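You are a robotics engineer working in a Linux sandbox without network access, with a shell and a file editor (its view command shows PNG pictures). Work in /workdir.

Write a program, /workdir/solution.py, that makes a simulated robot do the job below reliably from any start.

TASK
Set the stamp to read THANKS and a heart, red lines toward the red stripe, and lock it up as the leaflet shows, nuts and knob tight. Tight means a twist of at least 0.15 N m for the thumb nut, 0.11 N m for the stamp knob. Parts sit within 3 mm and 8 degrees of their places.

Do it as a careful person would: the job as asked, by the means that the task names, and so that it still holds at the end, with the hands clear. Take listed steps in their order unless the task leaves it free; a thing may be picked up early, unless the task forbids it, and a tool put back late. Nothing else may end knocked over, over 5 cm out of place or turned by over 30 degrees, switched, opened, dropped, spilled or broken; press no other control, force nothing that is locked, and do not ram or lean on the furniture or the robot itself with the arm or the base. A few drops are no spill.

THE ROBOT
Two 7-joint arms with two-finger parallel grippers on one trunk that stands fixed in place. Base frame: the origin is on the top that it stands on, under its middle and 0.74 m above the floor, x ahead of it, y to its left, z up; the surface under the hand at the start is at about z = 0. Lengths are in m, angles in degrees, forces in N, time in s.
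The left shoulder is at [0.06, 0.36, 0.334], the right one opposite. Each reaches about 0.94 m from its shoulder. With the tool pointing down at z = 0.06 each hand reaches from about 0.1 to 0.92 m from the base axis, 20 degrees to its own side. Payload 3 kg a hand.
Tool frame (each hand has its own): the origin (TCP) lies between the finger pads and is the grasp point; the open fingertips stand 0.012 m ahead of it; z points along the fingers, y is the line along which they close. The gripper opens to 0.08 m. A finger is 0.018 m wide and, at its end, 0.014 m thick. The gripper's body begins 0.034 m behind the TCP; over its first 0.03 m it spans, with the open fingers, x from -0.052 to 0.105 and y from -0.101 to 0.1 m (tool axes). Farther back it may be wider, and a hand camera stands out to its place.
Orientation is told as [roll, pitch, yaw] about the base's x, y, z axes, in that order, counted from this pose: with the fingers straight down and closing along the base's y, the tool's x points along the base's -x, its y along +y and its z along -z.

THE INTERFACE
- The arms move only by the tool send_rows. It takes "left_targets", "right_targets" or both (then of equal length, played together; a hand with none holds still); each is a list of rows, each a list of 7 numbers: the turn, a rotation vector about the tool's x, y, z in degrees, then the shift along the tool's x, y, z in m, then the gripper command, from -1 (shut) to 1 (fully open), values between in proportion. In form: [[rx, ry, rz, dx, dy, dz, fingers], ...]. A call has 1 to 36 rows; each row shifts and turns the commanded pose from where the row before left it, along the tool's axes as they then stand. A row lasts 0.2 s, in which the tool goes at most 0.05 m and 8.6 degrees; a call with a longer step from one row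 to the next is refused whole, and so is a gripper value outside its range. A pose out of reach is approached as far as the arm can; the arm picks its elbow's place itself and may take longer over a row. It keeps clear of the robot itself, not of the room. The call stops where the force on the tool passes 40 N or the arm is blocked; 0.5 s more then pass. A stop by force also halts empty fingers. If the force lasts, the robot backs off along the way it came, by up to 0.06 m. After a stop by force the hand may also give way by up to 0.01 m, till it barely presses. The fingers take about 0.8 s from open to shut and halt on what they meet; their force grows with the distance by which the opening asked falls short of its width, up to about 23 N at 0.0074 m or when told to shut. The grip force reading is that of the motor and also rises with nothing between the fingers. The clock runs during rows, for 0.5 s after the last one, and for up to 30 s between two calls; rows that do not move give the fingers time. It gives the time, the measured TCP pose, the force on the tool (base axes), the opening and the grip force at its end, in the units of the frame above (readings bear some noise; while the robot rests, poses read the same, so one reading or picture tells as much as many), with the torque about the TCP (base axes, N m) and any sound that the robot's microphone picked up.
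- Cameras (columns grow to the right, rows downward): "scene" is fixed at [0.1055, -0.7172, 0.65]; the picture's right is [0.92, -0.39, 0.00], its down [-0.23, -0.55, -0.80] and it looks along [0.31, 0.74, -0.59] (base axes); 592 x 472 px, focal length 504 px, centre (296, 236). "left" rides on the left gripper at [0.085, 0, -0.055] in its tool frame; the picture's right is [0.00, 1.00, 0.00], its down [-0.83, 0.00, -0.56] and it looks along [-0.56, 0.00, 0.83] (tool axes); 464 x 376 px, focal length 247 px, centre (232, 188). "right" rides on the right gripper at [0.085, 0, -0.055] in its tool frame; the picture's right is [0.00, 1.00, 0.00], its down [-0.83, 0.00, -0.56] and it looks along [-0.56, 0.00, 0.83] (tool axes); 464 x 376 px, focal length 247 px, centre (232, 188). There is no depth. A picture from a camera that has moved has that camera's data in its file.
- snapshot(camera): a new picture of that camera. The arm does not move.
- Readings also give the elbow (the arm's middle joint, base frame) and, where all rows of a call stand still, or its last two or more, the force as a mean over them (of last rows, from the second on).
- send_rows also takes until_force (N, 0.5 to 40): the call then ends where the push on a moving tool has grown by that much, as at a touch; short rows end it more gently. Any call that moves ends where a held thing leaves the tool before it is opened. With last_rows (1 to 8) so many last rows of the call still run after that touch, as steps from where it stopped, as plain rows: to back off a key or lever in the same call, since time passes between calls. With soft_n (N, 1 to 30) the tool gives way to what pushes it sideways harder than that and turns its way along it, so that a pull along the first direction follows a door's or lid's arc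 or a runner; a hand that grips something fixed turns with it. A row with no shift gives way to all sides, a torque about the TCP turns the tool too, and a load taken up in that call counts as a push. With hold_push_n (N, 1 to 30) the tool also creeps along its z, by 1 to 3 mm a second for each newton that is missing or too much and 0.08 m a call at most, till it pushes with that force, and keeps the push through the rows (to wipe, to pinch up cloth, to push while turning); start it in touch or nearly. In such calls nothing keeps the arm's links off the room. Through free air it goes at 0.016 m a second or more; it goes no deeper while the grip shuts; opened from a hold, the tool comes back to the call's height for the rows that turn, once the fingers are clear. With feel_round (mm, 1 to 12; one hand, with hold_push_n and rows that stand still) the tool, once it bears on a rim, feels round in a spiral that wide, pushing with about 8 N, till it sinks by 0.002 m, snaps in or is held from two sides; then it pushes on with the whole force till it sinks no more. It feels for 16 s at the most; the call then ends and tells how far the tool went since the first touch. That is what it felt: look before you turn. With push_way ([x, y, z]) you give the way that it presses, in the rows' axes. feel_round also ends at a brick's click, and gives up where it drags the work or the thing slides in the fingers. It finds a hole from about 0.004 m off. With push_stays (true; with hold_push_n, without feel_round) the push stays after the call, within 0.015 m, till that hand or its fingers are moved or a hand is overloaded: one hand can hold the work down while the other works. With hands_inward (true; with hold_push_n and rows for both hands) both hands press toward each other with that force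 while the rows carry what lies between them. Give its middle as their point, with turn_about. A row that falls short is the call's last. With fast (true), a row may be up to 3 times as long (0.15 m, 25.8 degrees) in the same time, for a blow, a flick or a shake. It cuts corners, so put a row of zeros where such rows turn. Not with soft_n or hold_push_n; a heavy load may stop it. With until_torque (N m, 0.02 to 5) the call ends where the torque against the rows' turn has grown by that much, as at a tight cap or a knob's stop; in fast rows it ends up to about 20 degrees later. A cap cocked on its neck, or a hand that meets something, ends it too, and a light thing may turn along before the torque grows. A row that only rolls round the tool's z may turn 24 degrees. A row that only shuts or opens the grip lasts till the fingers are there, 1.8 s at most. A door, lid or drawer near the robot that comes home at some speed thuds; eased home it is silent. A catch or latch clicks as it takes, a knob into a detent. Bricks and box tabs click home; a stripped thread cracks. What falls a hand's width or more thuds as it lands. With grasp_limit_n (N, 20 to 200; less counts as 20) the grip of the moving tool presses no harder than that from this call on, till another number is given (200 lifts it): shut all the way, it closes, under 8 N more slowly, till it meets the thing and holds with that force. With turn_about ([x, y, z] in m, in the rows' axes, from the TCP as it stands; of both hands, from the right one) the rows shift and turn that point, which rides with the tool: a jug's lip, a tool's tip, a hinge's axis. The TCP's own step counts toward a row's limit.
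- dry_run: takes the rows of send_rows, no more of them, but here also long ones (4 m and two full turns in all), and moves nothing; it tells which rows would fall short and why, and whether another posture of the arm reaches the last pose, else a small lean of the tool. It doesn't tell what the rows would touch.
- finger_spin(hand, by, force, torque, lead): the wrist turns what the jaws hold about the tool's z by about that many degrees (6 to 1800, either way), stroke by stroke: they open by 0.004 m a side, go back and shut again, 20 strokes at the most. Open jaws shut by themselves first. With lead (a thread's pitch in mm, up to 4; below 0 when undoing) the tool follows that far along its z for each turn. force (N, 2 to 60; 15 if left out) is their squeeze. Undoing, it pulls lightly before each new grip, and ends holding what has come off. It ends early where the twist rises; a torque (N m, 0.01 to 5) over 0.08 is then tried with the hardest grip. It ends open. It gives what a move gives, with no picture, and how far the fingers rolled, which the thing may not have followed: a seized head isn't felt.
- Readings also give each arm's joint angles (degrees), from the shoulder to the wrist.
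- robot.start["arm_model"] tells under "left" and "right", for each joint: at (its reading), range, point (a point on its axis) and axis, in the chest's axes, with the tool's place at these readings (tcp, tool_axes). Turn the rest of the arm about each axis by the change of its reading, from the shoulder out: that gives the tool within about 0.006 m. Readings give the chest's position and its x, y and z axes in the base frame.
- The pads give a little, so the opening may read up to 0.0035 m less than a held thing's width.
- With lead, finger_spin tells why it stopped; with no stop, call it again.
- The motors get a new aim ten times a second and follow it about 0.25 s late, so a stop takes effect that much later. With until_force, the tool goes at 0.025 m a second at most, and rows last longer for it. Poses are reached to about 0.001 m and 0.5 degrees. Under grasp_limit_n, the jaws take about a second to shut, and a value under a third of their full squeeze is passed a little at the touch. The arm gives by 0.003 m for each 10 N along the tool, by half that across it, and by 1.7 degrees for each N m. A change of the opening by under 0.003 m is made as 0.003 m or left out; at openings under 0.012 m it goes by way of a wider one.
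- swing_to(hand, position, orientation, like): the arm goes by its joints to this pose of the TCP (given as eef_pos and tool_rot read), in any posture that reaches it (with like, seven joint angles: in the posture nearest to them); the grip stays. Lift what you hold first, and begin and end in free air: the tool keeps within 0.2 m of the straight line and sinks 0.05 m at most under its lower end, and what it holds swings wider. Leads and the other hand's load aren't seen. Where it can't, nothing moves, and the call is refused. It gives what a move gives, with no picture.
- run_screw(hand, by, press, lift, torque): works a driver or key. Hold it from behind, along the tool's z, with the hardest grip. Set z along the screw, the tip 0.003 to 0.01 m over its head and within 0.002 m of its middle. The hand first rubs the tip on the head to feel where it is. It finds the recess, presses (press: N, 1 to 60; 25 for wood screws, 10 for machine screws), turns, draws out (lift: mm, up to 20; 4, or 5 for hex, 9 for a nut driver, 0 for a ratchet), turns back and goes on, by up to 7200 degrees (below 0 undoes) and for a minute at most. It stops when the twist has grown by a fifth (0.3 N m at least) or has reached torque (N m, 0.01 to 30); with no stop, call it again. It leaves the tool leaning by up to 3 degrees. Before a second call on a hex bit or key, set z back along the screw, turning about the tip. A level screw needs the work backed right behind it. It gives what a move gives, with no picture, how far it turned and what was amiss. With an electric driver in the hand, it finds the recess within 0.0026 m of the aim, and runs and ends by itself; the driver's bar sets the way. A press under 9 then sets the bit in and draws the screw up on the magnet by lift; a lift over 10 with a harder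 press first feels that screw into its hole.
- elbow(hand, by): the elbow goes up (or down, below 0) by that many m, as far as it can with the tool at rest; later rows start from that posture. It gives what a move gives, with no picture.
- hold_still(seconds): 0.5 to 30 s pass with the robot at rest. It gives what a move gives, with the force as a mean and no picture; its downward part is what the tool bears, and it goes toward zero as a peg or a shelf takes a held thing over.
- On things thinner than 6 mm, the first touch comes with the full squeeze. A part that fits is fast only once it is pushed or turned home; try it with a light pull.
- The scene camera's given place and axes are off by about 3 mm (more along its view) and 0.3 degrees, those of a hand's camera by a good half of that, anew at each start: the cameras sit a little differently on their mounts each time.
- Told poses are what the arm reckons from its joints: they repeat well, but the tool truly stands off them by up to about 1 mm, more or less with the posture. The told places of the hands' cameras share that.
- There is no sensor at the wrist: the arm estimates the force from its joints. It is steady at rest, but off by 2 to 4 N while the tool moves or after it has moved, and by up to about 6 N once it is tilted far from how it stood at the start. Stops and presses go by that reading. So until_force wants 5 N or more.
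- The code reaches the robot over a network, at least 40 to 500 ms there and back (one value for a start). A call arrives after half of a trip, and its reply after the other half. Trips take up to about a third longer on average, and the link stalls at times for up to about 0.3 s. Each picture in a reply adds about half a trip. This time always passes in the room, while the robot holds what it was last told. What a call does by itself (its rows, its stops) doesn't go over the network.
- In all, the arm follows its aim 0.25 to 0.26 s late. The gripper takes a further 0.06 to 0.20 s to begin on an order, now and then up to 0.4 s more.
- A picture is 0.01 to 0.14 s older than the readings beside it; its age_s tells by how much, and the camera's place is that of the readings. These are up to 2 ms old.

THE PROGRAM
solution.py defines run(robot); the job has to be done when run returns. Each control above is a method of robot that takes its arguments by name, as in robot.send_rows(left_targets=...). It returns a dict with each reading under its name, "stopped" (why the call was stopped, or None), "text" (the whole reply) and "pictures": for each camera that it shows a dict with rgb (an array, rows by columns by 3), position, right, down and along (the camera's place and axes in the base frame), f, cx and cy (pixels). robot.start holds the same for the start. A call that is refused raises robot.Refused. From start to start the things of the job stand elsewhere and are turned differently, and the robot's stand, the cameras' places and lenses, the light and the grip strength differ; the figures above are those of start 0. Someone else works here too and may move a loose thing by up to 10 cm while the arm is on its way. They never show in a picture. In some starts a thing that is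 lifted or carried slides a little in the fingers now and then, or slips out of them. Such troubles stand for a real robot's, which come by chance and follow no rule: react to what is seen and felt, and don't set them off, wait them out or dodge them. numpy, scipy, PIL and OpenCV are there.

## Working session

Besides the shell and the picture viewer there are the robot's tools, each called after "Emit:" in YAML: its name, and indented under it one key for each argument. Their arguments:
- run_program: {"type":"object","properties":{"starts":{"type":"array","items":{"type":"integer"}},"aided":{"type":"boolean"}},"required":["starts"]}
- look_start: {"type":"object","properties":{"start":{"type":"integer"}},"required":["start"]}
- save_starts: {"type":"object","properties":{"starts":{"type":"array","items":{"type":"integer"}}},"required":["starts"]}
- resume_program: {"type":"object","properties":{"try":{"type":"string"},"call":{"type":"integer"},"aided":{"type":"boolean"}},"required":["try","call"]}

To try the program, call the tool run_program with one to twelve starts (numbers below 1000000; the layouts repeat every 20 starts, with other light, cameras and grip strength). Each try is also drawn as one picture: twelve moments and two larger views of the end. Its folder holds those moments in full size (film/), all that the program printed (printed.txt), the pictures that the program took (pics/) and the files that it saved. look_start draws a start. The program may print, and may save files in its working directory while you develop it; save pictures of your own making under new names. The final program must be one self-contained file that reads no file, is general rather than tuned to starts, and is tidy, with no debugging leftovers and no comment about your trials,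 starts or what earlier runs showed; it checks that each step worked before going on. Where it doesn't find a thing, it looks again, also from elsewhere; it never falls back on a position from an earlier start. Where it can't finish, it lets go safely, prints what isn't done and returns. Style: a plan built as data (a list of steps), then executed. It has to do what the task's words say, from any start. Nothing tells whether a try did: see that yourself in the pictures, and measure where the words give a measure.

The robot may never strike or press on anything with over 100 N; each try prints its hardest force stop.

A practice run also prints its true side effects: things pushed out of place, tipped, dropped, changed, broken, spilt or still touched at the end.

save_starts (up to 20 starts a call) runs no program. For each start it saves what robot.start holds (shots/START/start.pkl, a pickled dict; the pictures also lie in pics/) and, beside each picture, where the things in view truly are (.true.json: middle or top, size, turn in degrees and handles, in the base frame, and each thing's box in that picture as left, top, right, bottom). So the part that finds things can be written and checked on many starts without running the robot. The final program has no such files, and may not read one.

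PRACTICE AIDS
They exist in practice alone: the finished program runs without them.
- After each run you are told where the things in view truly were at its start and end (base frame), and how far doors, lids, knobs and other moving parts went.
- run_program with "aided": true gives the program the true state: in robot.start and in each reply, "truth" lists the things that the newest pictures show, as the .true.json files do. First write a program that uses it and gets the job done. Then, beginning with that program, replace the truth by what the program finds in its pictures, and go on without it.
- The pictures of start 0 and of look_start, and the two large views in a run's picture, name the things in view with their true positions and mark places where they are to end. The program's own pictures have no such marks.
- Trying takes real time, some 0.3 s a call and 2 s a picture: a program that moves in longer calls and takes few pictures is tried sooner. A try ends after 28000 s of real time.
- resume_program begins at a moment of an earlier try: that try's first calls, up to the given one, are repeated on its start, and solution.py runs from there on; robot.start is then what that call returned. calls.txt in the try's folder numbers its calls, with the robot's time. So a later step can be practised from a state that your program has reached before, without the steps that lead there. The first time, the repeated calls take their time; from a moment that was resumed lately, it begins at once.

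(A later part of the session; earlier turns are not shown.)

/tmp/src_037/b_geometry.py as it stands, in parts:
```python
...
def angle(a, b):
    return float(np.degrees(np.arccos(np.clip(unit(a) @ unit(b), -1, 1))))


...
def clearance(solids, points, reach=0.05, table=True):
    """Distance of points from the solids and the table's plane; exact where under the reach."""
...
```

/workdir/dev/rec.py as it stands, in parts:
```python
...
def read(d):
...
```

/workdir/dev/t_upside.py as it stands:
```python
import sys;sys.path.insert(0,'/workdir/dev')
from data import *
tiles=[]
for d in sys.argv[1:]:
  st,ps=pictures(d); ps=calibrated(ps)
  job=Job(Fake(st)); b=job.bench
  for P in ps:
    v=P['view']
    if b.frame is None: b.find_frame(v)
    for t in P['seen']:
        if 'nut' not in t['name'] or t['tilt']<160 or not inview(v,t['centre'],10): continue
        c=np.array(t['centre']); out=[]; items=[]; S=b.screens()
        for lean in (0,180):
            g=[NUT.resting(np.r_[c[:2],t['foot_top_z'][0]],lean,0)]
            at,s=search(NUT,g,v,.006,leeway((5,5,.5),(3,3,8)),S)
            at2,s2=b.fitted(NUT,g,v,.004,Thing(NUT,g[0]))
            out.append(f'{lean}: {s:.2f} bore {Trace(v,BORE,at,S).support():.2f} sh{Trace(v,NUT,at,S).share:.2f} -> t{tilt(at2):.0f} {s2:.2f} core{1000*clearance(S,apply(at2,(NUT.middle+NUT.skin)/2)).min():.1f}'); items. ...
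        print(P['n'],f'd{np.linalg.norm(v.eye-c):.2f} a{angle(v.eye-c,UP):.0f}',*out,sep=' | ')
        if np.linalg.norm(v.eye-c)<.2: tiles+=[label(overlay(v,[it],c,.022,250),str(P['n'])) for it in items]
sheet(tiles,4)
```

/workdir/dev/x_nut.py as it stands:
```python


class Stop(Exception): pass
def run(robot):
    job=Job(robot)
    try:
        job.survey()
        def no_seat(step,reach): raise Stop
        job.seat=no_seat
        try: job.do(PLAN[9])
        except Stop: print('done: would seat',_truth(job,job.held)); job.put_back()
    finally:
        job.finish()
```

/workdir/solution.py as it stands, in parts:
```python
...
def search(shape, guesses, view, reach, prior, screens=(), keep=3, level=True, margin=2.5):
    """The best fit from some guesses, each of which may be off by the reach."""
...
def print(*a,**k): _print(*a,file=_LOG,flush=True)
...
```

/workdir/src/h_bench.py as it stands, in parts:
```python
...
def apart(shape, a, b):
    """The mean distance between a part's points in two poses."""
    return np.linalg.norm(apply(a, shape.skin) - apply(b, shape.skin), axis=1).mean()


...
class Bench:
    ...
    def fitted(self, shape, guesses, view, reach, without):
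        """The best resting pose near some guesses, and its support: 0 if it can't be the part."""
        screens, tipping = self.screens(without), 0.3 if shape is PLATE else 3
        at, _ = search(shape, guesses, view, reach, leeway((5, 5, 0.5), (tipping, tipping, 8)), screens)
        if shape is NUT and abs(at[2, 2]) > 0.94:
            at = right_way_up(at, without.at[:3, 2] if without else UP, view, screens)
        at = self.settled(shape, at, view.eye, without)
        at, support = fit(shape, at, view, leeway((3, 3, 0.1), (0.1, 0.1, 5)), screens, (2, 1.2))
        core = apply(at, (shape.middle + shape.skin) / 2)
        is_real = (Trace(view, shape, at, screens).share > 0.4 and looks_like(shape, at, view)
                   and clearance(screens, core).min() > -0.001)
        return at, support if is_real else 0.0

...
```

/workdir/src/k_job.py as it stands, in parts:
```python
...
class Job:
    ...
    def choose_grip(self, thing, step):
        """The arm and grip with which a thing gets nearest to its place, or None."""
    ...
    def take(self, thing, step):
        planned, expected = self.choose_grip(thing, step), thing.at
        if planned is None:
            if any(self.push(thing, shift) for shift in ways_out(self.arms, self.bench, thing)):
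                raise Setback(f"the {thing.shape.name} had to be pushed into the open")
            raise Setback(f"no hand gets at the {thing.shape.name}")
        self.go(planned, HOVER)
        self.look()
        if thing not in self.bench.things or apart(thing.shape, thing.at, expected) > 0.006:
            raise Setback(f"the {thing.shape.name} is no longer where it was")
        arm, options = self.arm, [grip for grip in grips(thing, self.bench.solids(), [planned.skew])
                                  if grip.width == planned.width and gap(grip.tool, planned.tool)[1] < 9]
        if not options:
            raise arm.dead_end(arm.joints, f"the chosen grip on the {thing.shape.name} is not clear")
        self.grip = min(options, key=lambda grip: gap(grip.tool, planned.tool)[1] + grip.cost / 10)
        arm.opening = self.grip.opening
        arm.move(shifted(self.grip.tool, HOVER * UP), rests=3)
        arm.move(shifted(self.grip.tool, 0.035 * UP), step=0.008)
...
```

```bash
cd /workdir && python3 dev/t_upside.py runs/042_start89 | cut -c1-200
```

```text
10 | d0.29 a12 | 0: 0.93 bore 0.78 sh0.89 -> t180 0.93 core2.8 | 180: 0.93 bore 0.79 sh0.85 -> t180 0.93 core2.8
12 | d0.29 a31 | 0: 0.91 bore 0.70 sh0.85 -> t180 0.91 core1.9 | 180: 0.91 bore 0.76 sh0.83 -> t180 0.91 core1.9
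22 | d0.28 a26 | 0: 0.80 bore 0.15 sh0.78 -> t180 0.92 core2.6 | 180: 0.92 bore 0.77 sh0.80 -> t180 0.92 core2.6
24 | d0.27 a24 | 0: 0.81 bore 0.11 sh0.79 -> t180 0.87 core2.0 | 180: 0.90 bore 0.74 sh0.80 -> t180 0.87 core2.1
30 | d0.29 a29 | 0: 0.90 bore 0.75 sh0.87 -> t180 0.90 core1.7 | 180: 0.90 bore 0.75 sh0.82 -> t180 0.90 core1.7
32 | d0.16 a4 | 0: 0.79 bore 0.59 sh0.95 -> t180 0.84 core2.6 | 180: 0.84 bore 0.79 sh0.85 -> t180 0.85 core2.6
36 | d0.12 a60 | 0: 0.73 bore 0.08 sh0.93 -> t168 0.90 core-0.2 | 180: 0.78 bore 0.71 sh0.78 -> t180 0.00 core-1.7
41 | d0.16 a3 | 0: 0.84 bore 0.79 sh1.00 -> t180 0.90 core1.9 | 180: 0.90 bore 0.79 sh0.82 -> t180 0.90 core1.9
44 | d0.12 a60 | 0: 0.74 bore 0.10 sh0.93 -> t165 0.91 core0.2 | 180: 0.78 bore 0.70 sh0.77 -> t180 0.00 core-1.6
49 | d0.16 a3 | 0: 0.84 bore 0.79 sh1.00 -> t180 0.88 core1.8 | 180: 0.89 bore 0.79 sh0.82 -> t180 0.88 core1.8
52 | d0.12 a59 | 0: 0.73 bore 0.16 sh0.93 -> t170 0.89 core-0.3 | 180: 0.81 bore 0.71 sh0.78 -> t180 0.00 core-1.3
56 | d0.19 a30 | 0: 0.85 bore 0.68 sh0.71 -> t0 0.83 core1.1 | 180: 0.83 bore 0.76 sh0.69 -> t180 0.83 core0.9
60 | d0.16 a52 | 0: 0.78 bore 0.07 sh0.90 -> t169 0.90 core0.5 | 180: 0.86 bore 0.70 sh0.80 -> t169 0.90 core0.5
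67 | d0.16 a52 | 0: 0.77 bore 0.07 sh0.90 -> t169 0.90 core0.6 | 180: 0.86 bore 0.70 sh0.81 -> t170 0.89 core0.6
69 | d0.16 a21 | 0: 0.92 bore 0.76 sh0.88 -> t0 0.91 core1.1 | 180: 0.67 bore 0.25 sh0.77 -> t0 0.91 core1.1
77 | d0.16 a4 | 0: 0.82 bore 0.56 sh0.95 -> t180 0.86 core2.4 | 180: 0.87 bore 0.78 sh0.83 -> t180 0.86 core2.4
79 | d0.11 a62 | 0: 0.55 bore -0.02 sh0.34 -> t0 0.00 core-0.2 | 180: 0.61 bore -0.02 sh0.29 -> t180 0.00 core3.2
86 | d0.16 a4 | 0: 0.80 bore 0.77 sh0.97 -> t180 0.86 core2.7 | 180: 0.86 bore 0.79 sh0.85 -> t180 0.86 core2.6
89 | d0.12 a59 | 0: 0.54 bore 0.28 sh0.47 -> t180 0.00 core3.0 | 180: 0.57 bore 0.31 sh0.48 -> t180 0.00 core2.9
95 | d0.10 a82 | 0: 0.00 bore 0.00 sh0.12 -> t0 0.00 core0.6 | 180: 0.00 bore 0.00 sh0.07 -> t180 0.00 core1.6
97 | d0.11 a61 | 0: 0.46 bore 0.14 sh0.31 -> t0 0.00 core-4.3 | 180: 0.52 bore -0.12 sh0.27 -> t180 0.00 core0.4
101 | d0.19 a34 | 0: 0.75 bore 0.70 sh0.74 -> t0 0.00 core-1.9 | 180: 0.73 bore 0.70 sh0.76 -> t180 0.00 core-1.1
103 | d0.21 a59 | 0: 0.77 bore 0.66 sh0.96 -> t180 0.00 core-3.5 | 180: 0.83 bore 0.69 sh0.79 -> t180 0.00 core-3.6
```

View /workdir/v.png

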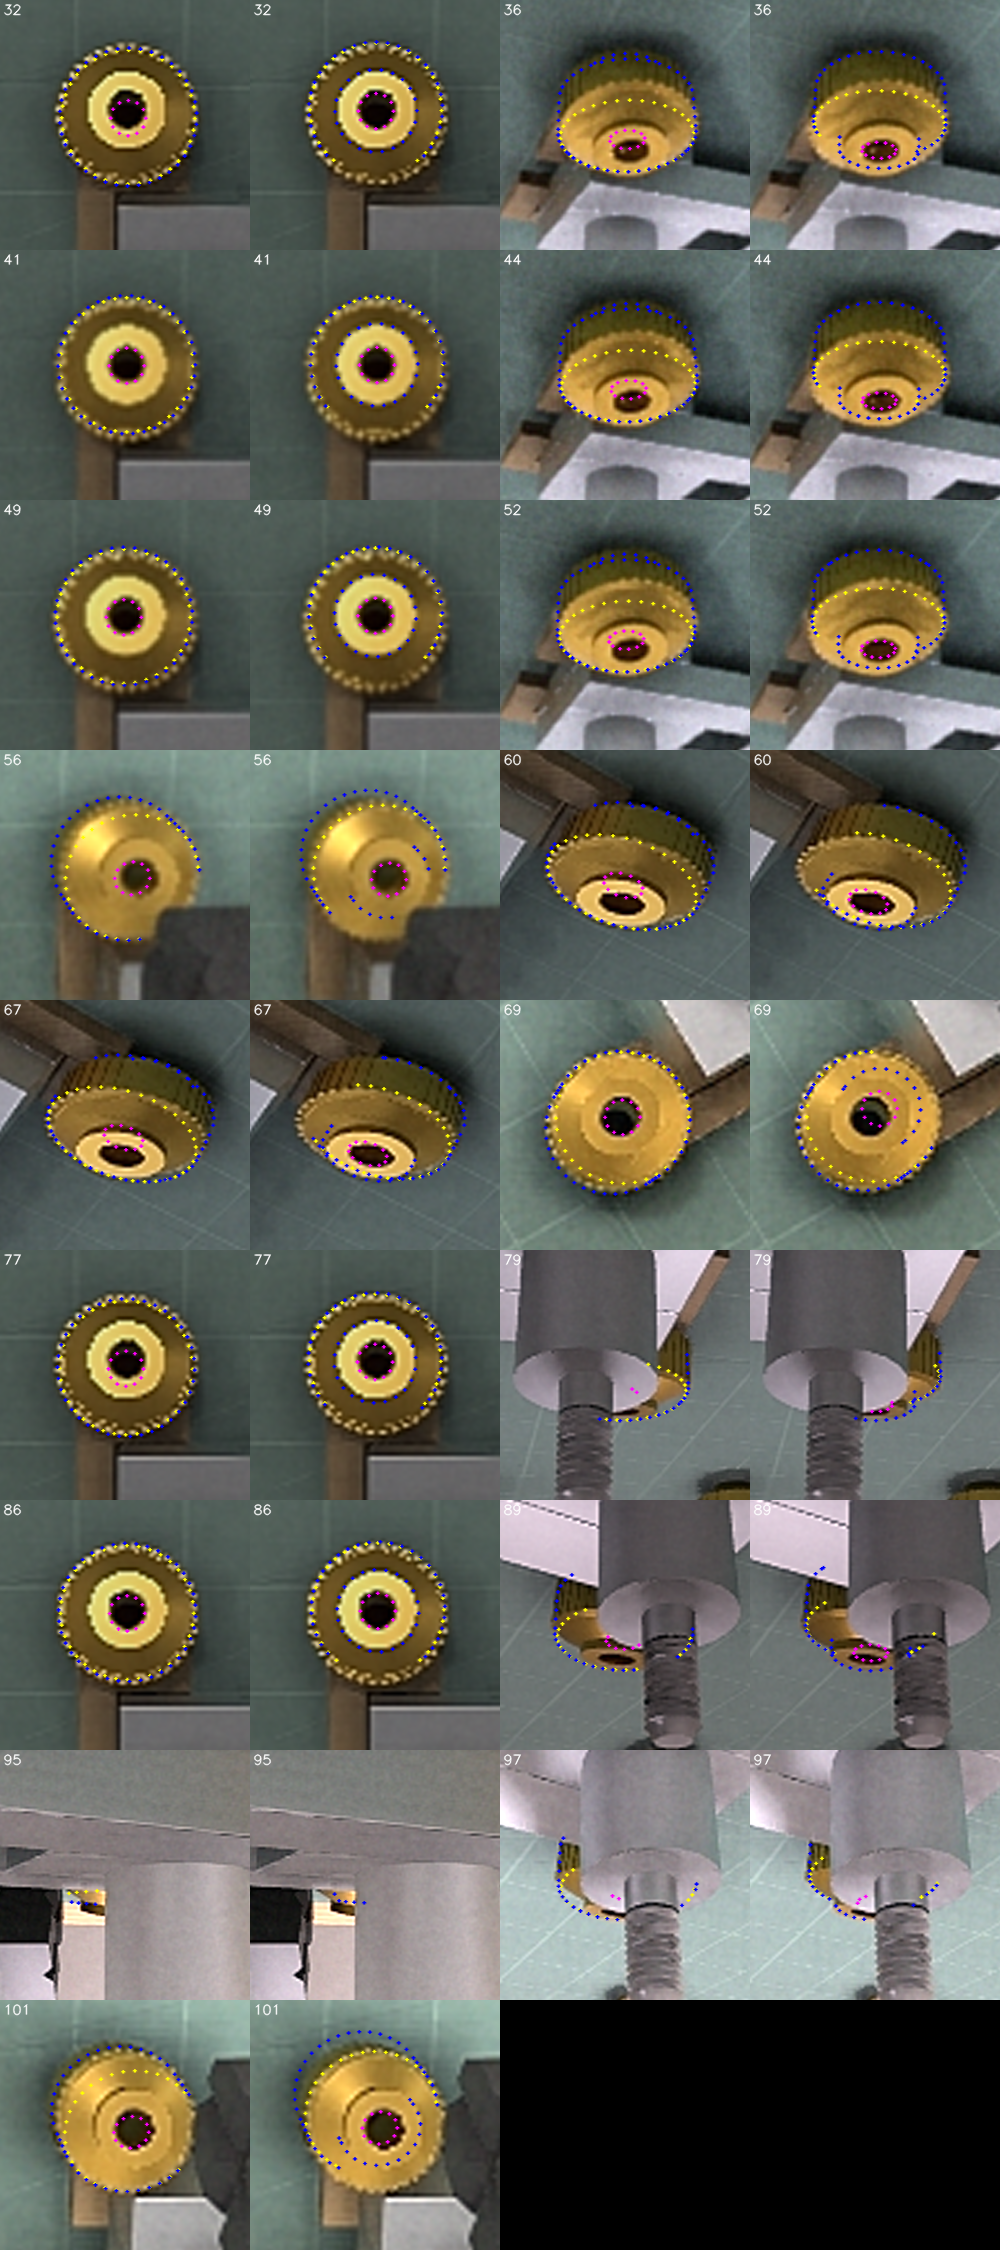

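```bash
cd /workdir && python3 - <<'E'
def rep(f,a,b):
    s=open(f).read(); assert s.count(a)==1,(f,a,s.count(a)); open(f,'w').write(s.replace(a,b))
rep('src/h_bench.py','and clearance(screens, core).min() > -0.001)','and clearance(screens, core).min() > (-0.0025 if without else -0.001))')
rep('src/k_job.py','planned, expected = self.choose_grip(thing, step), thing.at','planned, before = self.choose_grip(thing, step), replace(thing)')
rep('src/k_job.py','''        if thing not in self.bench.things or apart(thing.shape, thing.at, expected) > 0.006:
''','''        if (thing not in self.bench.things or np.linalg.norm(thing.middle - before.middle) > 0.006
                or thing.shape is not before.shape or angle(thing.at[:3, 2], before.at[:3, 2]) > 20):
''')
E
python3 dev/build.py dev/x_log.py dev/x_nut.py
```

```text
(no output)
```

Emit:
resume_program:
  try: "038_start89"
  call: 70
  aided: true

```text
start 89: the program ran to its end; ended at 432 s after 110 calls; force stops 0; side effects: none; picture: runs/043_start89/film.png
truly, at the start (base frame, m): letter k block middle [0.368, 0.518, 0.009], turned 33.0 degrees; heart block middle [0.333, 0.528, 0.009], turned 130.0 degrees; letter a block middle [0.461, 0.426, 0.021], turned 47.0 degrees; letter s block middle [0.454, 0.5, 0.015], turned -144.0 degrees; letter t block middle [0.477, 0.176, 0.021], turned -77.0 degrees; letter n block middle [0.258, 0.163, 0.021], turned 51.0 degrees; letter h block middle [0.27, 0.037, 0.021], turned -11.0 degrees; locking plate middle [0.323, -0.126, 0.014], turned -4.0 degrees; thumb nut middle [0.328, 0.005, 0.013], turned -118.0 degrees; thumb nut middle [0.377, -0.275, 0.01], turned -53.0 degrees; stamp knob middle [0.507, -0.208, 0.021], turned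 -137.0 degrees; letter e block middle [0.458, 0.291, 0.021], turned -90.0 degrees; stamp leaflet middle [0.643, 0.11, 0.133], turned -90.0 degrees; letter r block middle [0.318, 0.415, 0.021], turned 0.0 degrees; stamp frame middle [0.403, 0.11, 0.029], turned -90.0 degrees; stamp parts board middle [0.373, 0.11, 0.008], turned -90.0 degrees
truly, at the end (base frame, m): letter k block middle [0.368, 0.518, 0.009], turned 33.0 degrees; heart block middle [0.333, 0.528, 0.009], turned 130.0 degrees; letter a block middle [0.461, 0.426, 0.021], turned 47.0 degrees; letter s block middle [0.454, 0.5, 0.015], turned -144.0 degrees; letter t block middle [0.477, 0.176, 0.021], turned -77.0 degrees; letter n block middle [0.258, 0.163, 0.021], turned 51.0 degrees; letter h block middle [0.27, 0.037, 0.021], turned -11.0 degrees; locking plate middle [0.323, -0.126, 0.014], turned -4.0 degrees; thumb nut middle [0.342, -0.22, 0.013], turned 23.0 degrees; thumb nut middle [0.26, -0.042, 0.013], turned 12.0 degrees; stamp knob middle [0.507, -0.208, 0.021], turned -137.0 degrees; teal stitched napkin middle [0.336, 0.702, 0.001], its own corners [[0.468, 0.58, 0.001], [0.459, 0.824, 0.002], [0.213, 0.818, 0.001], [0.221, 0.574, 0.003]], 100% lying open; letter r block middle [0.318, 0.415, 0.021], turned 0.0 degrees
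```

```bash
cd /workdir && for s in 043_start89; do echo "== $s"; grep "^< survey" runs/$s/log.txt | grep -o "nut@[^ ]*"; grep -v -E "^< look cpu|snapshot|swing_to|hold support|^  #|^< survey|refit|^> take" runs/$s/log.txt | sed -E 's/\|.*tilt/| tilt/; s/ yaw .*//' | cut -c1-160 | head -50; done
```

```text
== 043_start89
nut@[0.302,-0.049,0.018]t90
nut@[0.367,0.01,0.012]t180
> do tighten the right thumb nut
< find cpu0.6 nut@[0.365,0.009,0.012]t180| tilt 180.0/167
< choose_grip cpu52.7 right cost17.3 open0.038 z0.0230 lean30
< look_at_hold cpu0.3 [-2.7  0.1  6.2] ax[30.1 -0.2] | tilt 179.9/162
< look_at_hold cpu0.3 [-2.7  0.2  6.1] ax[30.1 -0.3] | tilt 179.6/162
> set_down 
< look_at_hold cpu0.3 [-2.8  0.4  6.1] ax[30.2 -0.3] | tilt 90.1/108
< find cpu1.0 nut@[0.303,-0.05,0.018]t90| tilt 90.0/90
< choose_grip cpu10.2 left cost6.6 open0.038 z0.0208 lean5
< look_at_hold cpu0.3 [-11.2   0.3   3.9] ax[85.1 -0.2] | tilt 90.0/90
< look_at_hold cpu0.3 [-11.2   0.2   4. ] ax[85.2 -0.2] | tilt 90.1/90
> set_down 
tighten the right thumb nut: the left arm did not arrive: stopped (left hand): the held thing left the tool; the commanded pose is now the measured one
> recover
< find cpu1.8 nut@[0.275,-0.225,0.018]t90| tilt 90.0/90
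< choose_grip cpu6.9 left cost6.2 open0.038 z0.0217 lean15
< look_at_hold cpu0.3 [-8.5  0.1  6.8] ax[75.2  0.1] | tilt 90.1/90
< look_at_hold cpu0.3 [-8.4  0.2  7.1] ax[75.3  0.1] | tilt 90.1/90
> set_down 
< look_at_hold cpu0.3 [-8.4  0.1  7.1] ax[75.3  0.1] | tilt 48.0/48
< find cpu3.2 nut@[0.341,-0.22,0.012]t0| tilt 0.0/0
< choose_grip cpu1.3 left cost1.4 open0.038 z0.0200 lean0
< look_at_hold cpu0.3 [ 0.7  0.  14. ] ax[-0.4  0. ] | tilt 0.2/0
< look_at_hold cpu0.3 [ 0.7 -0.  14.1] ax[-0.5 -0.1] | tilt 0.3/0
done: would seat | tilt 0.3/0
> put_back
real time 303.9594073295593 cpu 133.726749373
```

```bash
cd /workdir && python3 dev/build.py final && awk 'length>120{print FILENAME": "FNR}' solution.py; python3 -m pyflakes solution.py 2>&1 | head; python3 - <<'E'
import ast,re
s=open('solution.py').read(); t=ast.parse(s)
names=set()
for n in ast.walk(t):
    if isinstance(n,(ast.FunctionDef,ast.ClassDef)): names.add(n.name)
    if isinstance(n,ast.Assign):
        for x in n.targets:
            for y in ast.walk(x):
                if isinstance(y,ast.Name): names.add(y.id)
                if isinstance(y,ast.Attribute): names.add(y.attr)
    if isinstance(n,ast.arg): names.add(n.arg)
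print([n for n in names if len(re.findall(r'\b'+n+r'\b',s))<2])
print(len(s.splitlines()))
print([l for l in s.splitlines() if re.search(r'trial|start \d|run \d|debug|truth|TODO|open\(',l)])
E
cat src/b_geometry.py src/g_labels.py; sed -n 1,12p src/c_kinematics.py; sed -n 49,107p src/c_kinematics.py
```

```text
python3.13: No module named pyflakes
['run']
2001
[]

# ---------------------------------------------------------------- geometry

UP = np.array([0.0, 0.0, 1.0])
DOWNWARD = np.diag([-1.0, 1.0, -1.0])


def rot(axis, degrees):
    """Rotation matrices about the axis 0, 1 or 2, for one angle or an array of them."""
    a = np.radians(degrees)
    i, j = (axis + 1) % 3, (axis + 2) % 3
    m = np.zeros(np.shape(a) + (3, 3))
    m[..., axis, axis] = 1
    m[..., i, i] = m[..., j, j] = np.cos(a)
    m[..., j, i] = np.sin(a)
    m[..., i, j] = -np.sin(a)
    return m


def pose(place=(0, 0, 0), turn=None):
    m = np.eye(4)
    m[:3, 3] = place
    if turn is not None:
        m[:3, :3] = turn
    return m


def inverse(m):
    return pose(-m[:3, :3].T @ m[:3, 3], m[:3, :3].T)


def apply(m, points):
    return np.asarray(points) @ m[:3, :3].T + m[:3, 3]


def shifted(m, by):
    return pose(m[:3, 3] + by, m[:3, :3])


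def nudged(m, step):
    """The pose after a shift and a turn about its own origin, both in base axes."""
    return pose(m[:3, 3] + step[:3], Rotation.from_rotvec(step[3:]).as_matrix() @ m[:3, :3])


def unit(v):
    return v / np.maximum(np.linalg.norm(v, axis=-1, keepdims=True), 1e-12)


def angle(a, b):
    return float(np.degrees(np.arccos(np.clip(unit(a) @ unit(b), -1, 1))))


def turn_onto(a, b):
    """The least rotation that takes one direction onto another."""
    return Rotation.from_rotvec(unit(np.cross(a, b)) * np.radians(angle(a, b))).as_matrix()


def tilt(m):
    return angle(m[:3, 2], UP)


def gap(a, b):
    """Distance and angle between two poses."""
    turn = Rotation.from_matrix(a[:3, :3].T @ b[:3, :3]).magnitude()
    return float(np.linalg.norm(a[:3, 3] - b[:3, 3])), float(np.degrees(turn))


def heading(v):
    return float(np.degrees(np.arctan2(v[1], v[0])))


def wrap(degrees, low=-180.0):
    return (degrees - low) % 360 + low


def tool_pose(place, yaw=0.0, pitch=0.0):
    """A tool pointing down; a pitch above 0 raises the camera's side."""
    return pose(place, rot(2, yaw) @ rot(1, pitch) @ DOWNWARD)


def outermost(points, direction):
    """The middle of those points that lie farthest in a direction."""
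    along = points @ direction
    return points[along > along.max() - 0.001].mean(0)


def lattice(low, high, step):
    """Points on the faces of a box."""
    axes = [np.linspace(a, b, max(2, int(np.ceil((b - a) / step)) + 1)) for a, b in zip(low, high)]
    points = np.array(list(itertools.product(*axes)))
    return points[(np.isclose(points, low) | np.isclose(points, high)).any(1)]


@dataclass
class Solid:
    """A box or, with a profile of (radius, height) pairs, a turned body round its own z."""
    at: np.ndarray
    half: np.ndarray
    profile: np.ndarray = None

    def moved(self, by):
        return Solid(by @ self.at, self.half, self.profile)

    @property
    def extent(self):
        return np.abs(self.at[:3, :3]) @ self.half

    @property
    def corners(self):
        return apply(self.at, self.half * list(itertools.product((-1, 1), repeat=3)))

    def distance(self, points):
        local = (points - self.at[:3, 3]) @ self.at[:3, :3]
        over = np.abs(local) - self.half
        if self.profile is not None:
            radius = np.interp(local[:, 2], self.profile[:, 1], self.profile[:, 0])
            over[:, 0] = np.hypot(local[:, 0], local[:, 1]) - radius
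            over[:, 1] = -1
        return np.linalg.norm(np.maximum(over, 0), axis=1) + np.minimum(over.max(1), 0)


def box(low, high):
    """A box between two corners, given in mm."""
    low, high = np.array(low) / 1000, np.array(high) / 1000
    return Solid(pose((low + high) / 2), (high - low) / 2)


def turned(profile, x=0.0):
    """A turned body from (radius, height) pairs in mm, from the bottom up."""
    profile = np.array(profile) / 1000
    middle, radius = (profile[0, 1] + profile[-1, 1]) / 2, profile[:, 0].max()
    half = np.array([radius, radius, profile[-1, 1] - middle])
    return Solid(pose((x / 1000, 0, middle)), half, profile - (0, middle))


def clearance(solids, points, reach=0.05, table=True):
    """Distance of points from the solids and the table's plane; exact where under the reach."""
    flat = points.reshape(-1, 3)
    nearest = flat[:, 2].copy() if table else np.full(len(flat), reach)
    low, high = flat.min(0, initial=9) - reach, flat.max(0, initial=-9) + reach
    for solid in solids:
        middle, extent = solid.at[:3, 3], solid.extent
        if (middle + extent > low).all() and (middle - extent < high).all():
            nearest = np.minimum(nearest, solid.distance(flat))
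    return nearest.reshape(points.shape[:-1])


def floor(solids, points, grow=0.0):
    """The height of the solids' tops under some points, with their outlines grown a little."""
    heights = np.zeros(len(points))
    low, high = points.min(0)[:2] - 0.01, points.max(0)[:2] + 0.01
    for solid in solids:
        middle, extent = solid.at[:3, 3], solid.extent
        if ((middle + extent)[:2] > low).all() and ((middle - extent)[:2] < high).all():
            under = solid.distance(points * (1, 1, 0) + middle * UP) < grow
            heights[under] = np.maximum(heights[under], middle[2] + extent[2])
    return heights



# ---------------------------------------------------------------- reading labels

HEART = "heart"
HEART_HALF = [(0, 3), (1.5, 4.9), (3.3, 5.4), (5.4, 4.7), (6.4, 2.6), (5.4, 0.1), (0, -5.2)]
RED_LINE = [(-4.9, -6.5), (4.9, -6.5)]
STROKES = {
    "T": [[(-3.3, 4.6), (3.3, 4.6)], [(0, 4.6), (0, -3.3)]],
    "H": [[(-3.1, 4.7), (-3.1, -3.3)], [(3, 4.7), (3, -3.3)], [(-3, 0.8), (3, 0.8)]],
    "A": [[(-3.4, -3.3), (-0.3, 4.7), (0.4, 4.7), (3.4, -3.3)], [(-2, -0.8), (2, -0.8)]],
    "N": [[(-3.1, -3.3), (-3.1, 4.7), (-2.4, 4.6), (2.5, -3.3), (3.2, -3.3), (3.2, 4.7)]],
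    "K": [[(-3, 4.7), (-3, -3.4)], [(-2.6, 0), (2.8, 4.8)], [(-0.6, 1), (3, -3.5)]],
    "S": [[(2.9, 3.5), (1.7, 4.6), (0, 4.9), (-2, 4.4), (-2.8, 3), (-2, 1.5), (2, 0), (3.1, -1.4),
           (2.3, -3), (0, -3.5), (-2.2, -3), (-3.2, -2)]],
    "E": [[(2.8, 4.6), (-2.8, 4.6), (-2.8, -3.2), (3.1, -3.2)], [(-2.8, 0.8), (2.4, 0.8)]],
    "R": [[(-3, -3.3), (-3, 4.6), (1.6, 4.6), (3.1, 3.6), (3.2, 1.9), (1.6, 0.2), (-3, 0.2)],
          [(0.9, 0), (3.2, -3.4)]]}


def inks(rgb):
    """Lightness and redness, the two channels by which labels are compared."""
    return np.dstack([rgb[..., 1], 2 * blurred(rgb[..., 0] - rgb[..., 1], 1.5)]).astype(np.float32)


def drawn_label(glyph):
    """The middle 15 mm of a label, at 2 pixels a mm."""
    image, red, black = np.ones((120, 120, 3), np.float32), (0.7, 0.3, 0.3), (0.2, 0.2, 0.2)

    def pixels(lines):
        return [np.int32(np.array(line) * (8, -8) + 60) for line in lines]

    if glyph == HEART:
        cv2.fillPoly(image, pixels([HEART_HALF, np.array(HEART_HALF) * (-1, 1)]), red)
    else:
        cv2.polylines(image, pixels(STROKES[glyph]), False, black, 11)
        cv2.polylines(image, pixels([RED_LINE]), False, red, 7)
    return inks(cv2.resize(image, (30, 30), interpolation=cv2.INTER_AREA))


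LABELS = {glyph: drawn_label(glyph) for glyph in [*STROKES, HEART]}


def read_label(view, at, screens):
    """A block's glyph, the turn that sets it upright, and the pixels a mm it was read with; or None."""
    steps = (np.arange(36) - 17.5) / 2000
    points = apply(at, np.stack([*np.meshgrid(steps, -steps), np.full((36, 36), 0.03)], -1))
    sight = view.eye - points[18, 18]
    facing = unit(sight) @ at[:3, 2]
    if facing < 0.4 or not view.shows(points[3::14, 3::14].reshape(-1, 3), screens).all():
        return None
    sharpness = view.focal / np.linalg.norm(sight) / 1000 * np.sqrt(facing)
    patch = sample(view.rgb, view.project(points))
    patch = inks(patch / np.percentile(patch.reshape(-1, 3), 85, axis=0))
    ranked = []
    for (glyph, label), quarters in itertools.product(LABELS.items(), range(4)):
        label = np.ascontiguousarray(np.rot90(blurred(label, 1 / sharpness), quarters))
        ranked.append((cv2.matchTemplate(patch, label, cv2.TM_CCOEFF_NORMED).max(), glyph, quarters))
    (likeness, glyph, quarters), runner_up = sorted(ranked, reverse=True)[:2]
    if likeness < max(0.72, runner_up[0] + 0.04):
        return None
    return glyph, pose(turn=rot(2, 90 * quarters)), sharpness

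# ---------------------------------------------------------------- the arms' build

UPPER_ARM = np.array([0.0825, 0.0, 0.316])
FOREARM = np.array([-0.0825, 0.0, 0.384])
WRIST_TO_TCP = np.array([-0.088, 0.0, 0.207])
MOST_FOLDED, MOST_ROLLED = 165.0, 114.0
WRIST_FROM_SHOULDER = 0.274
FINGER_TIP = 0.012
HAND_BODY = np.vstack([
    lattice((-0.025, -0.101, -0.045), (0.025, 0.101, -0.034), 0.013),
    lattice((-0.052, -0.101, -0.11), (0.034, 0.101, -0.045), 0.022),
    def frames(self, joints):
        """Axes and origins of the six links, for an array of postures."""
        q = np.atleast_2d(joints) * self.signs
        upper = rot(2, q[:, 0]) @ rot(1, q[:, 1]) @ rot(2, q[:, 2])
        fore = upper @ rot(1, q[:, 3])
        rolled = fore @ rot(2, q[:, 4])
        wrist = rolled @ rot(1, q[:, 5])
        root = np.broadcast_to(self.shoulder, (len(q), 3))
        elbow = root + upper @ UPPER_ARM
        centre = elbow + fore @ FOREARM
        axes = [rot(2, q[:, 0]), upper, fore, rolled, wrist, wrist @ rot(2, q[:, 6])]
        origins = [root, root, elbow, centre, centre, centre + wrist @ WRIST_TO_TCP]
        return np.stack(axes, 1), np.stack(origins, 1)

    def tool(self, joints):
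        axes, origins = self.frames(joints)
        return pose(origins[0, 5], axes[0, 5])

    def balls(self, joints):
        axes, origins = self.frames(joints)
        return origins[:, LINK_OF] + np.einsum("nbij,bj->nbi", axes[:, LINK_OF], BALLS[:, 1:4])

    def margin(self, joints):
        return np.minimum(joints - self.low, self.high - joints)

    def solve(self, tool):
        """The postures that reach a pose, one family for each angle of the last joint."""
        q7 = np.arange(self.low[6] + 2, self.high[6], 2.0) * self.signs[6]
        wrist = tool[:3, :3] @ rot(2, -q7)
        line = tool[:3, 3] - wrist @ WRIST_TO_TCP - self.shoulder
        a, b = np.linalg.norm(UPPER_ARM), np.linalg.norm(FOREARM)
        cosine = ((line ** 2).sum(1) - a * a - b * b) / (2 * a * b)
        q4 = np.degrees(np.arccos(np.clip(cosine, -1, 1))) + angle(UPPER_ARM, FOREARM)
        u = rot(1, -q4) @ UPPER_ARM + FOREARM
        w = np.einsum("nji,nj->ni", wrist, line)
        sine = -w[:, 1] / u[:, 0]
        real = (np.abs(cosine) < 1) & (np.abs(sine) < 1)
        q4, q7, u, w, wrist = q4[real], q7[real], u[real], w[real], wrist[real]
        found = []
        first = np.degrees(np.arcsin(sine[real]))
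        for q5 in (first, 180 - first):
            q6 = np.degrees(np.arctan2(u[:, 0] * np.cos(np.radians(q5)), u[:, 2])
                            - np.arctan2(w[:, 0], w[:, 2]))
            m = wrist @ rot(1, -q6) @ rot(2, -q5) @ rot(1, -q4)
            q1 = np.degrees(np.arctan2(m[:, 1, 2], m[:, 0, 2]))
            q2 = np.degrees(np.arccos(np.clip(m[:, 2, 2], -1, 1)))
            q3 = np.degrees(np.arctan2(m[:, 2, 1], -m[:, 2, 0]))
            found.append(np.stack([q1, q2, q3, q4, q5, q6, q7], 1))
            found.append(np.stack([q1 + 180, -q2, q3 + 180, q4, q5, q6, q7], 1))
        joints = wrap(np.vstack(found) * self.signs, self.low)
        is_cramped = (joints[:, 3] > 160) & (np.abs(joints[:, 4]) > 50)
        return joints[(self.margin(joints).min(1) > 2) & ~is_cramped]

    def strain(self, joints):
        """How awkward postures are: near the joints' ends, or wound up."""
        tight = np.maximum(0, 1 - self.margin(joints) / (20, 20, 20, 9, 20, 20, 25)) ** 2
        wound = (joints[:, [0, 2, 4]] / (200, 110, 100)) ** 2
        return 3 * tight.sum(1) + wound.sum(1) + 2 * (joints[:, 3] < 45)
```

```bash
cd /workdir && cp -r src /tmp/src_044 && cp solution.py /tmp/solution_044.py && cat /tmp/endview.py
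```

```text
import sys,glob,json,cv2,numpy as np,re
# top view of the stamp from the picture taken after the last block, and from the last picture
fr={200:(.403,.01),201:(.353,.01),202:(.353,-.04),203:(.353,-.04),204:(.353,-.04),205:(.403,.01),206:(.353,-.04),207:(.353,.01),208:(.403,.11),209:(.403,.11),210:(.403,.01),211:(.353,-.04)}
rows=[]
def top(f,c):
    j=json.load(open(f[:-4]+'.json'));im=cv2.imread(f)
    def g(*ks):
        for k in ks:
            if k in j: return np.array(j[k],float)
        raise KeyError(list(j))
    p,r,d,a=g('position'),g('right'),g('down'),g('along')
    u,v=np.meshgrid(np.linspace(.115,-.115,620),np.linspace(.03,-.03,160))
    P=np.stack([c[0]+v,c[1]+u,np.full_like(u,.036)],-1)-p
    z=P@a;x=j['cx']+j['f']*(P@r)/z;y=j['cy']+j['f']*(P@d)/z
    ok=((x>0)&(x<im.shape[1])&(y>0)&(y<im.shape[0])&(z>0))
    return cv2.remap(im,x.astype('f4'),y.astype('f4'),cv2.INTER_CUBIC),ok[60:100,110:510].mean(),np.median(z)
for s,c in fr.items():
    fs=sorted(f for f in glob.glob(f'runs/031_start{s}/pics/*.png') if 'scene' not in f)
    good=[(f,)+top(f,c) for f in fs[-12:]]
    good=[g for g in good if g[2]>.95 and g[3]<.25]
    pair=[good[-1][1], good[-4][1] if len(good)>3 else good[0][1]]
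    im=np.hstack(pair);im=np.clip(im*(200/np.percentile(im,97)),0,255).astype('u1')
    cv2.putText(im,str(s),(4,16),0,.6,(0,255,255),2);rows.append(im)
cv2.imwrite('/tmp/end_a.png',np.vstack(rows[:6]));cv2.imwrite('/tmp/end_b.png',np.vstack(rows[6:]))
```

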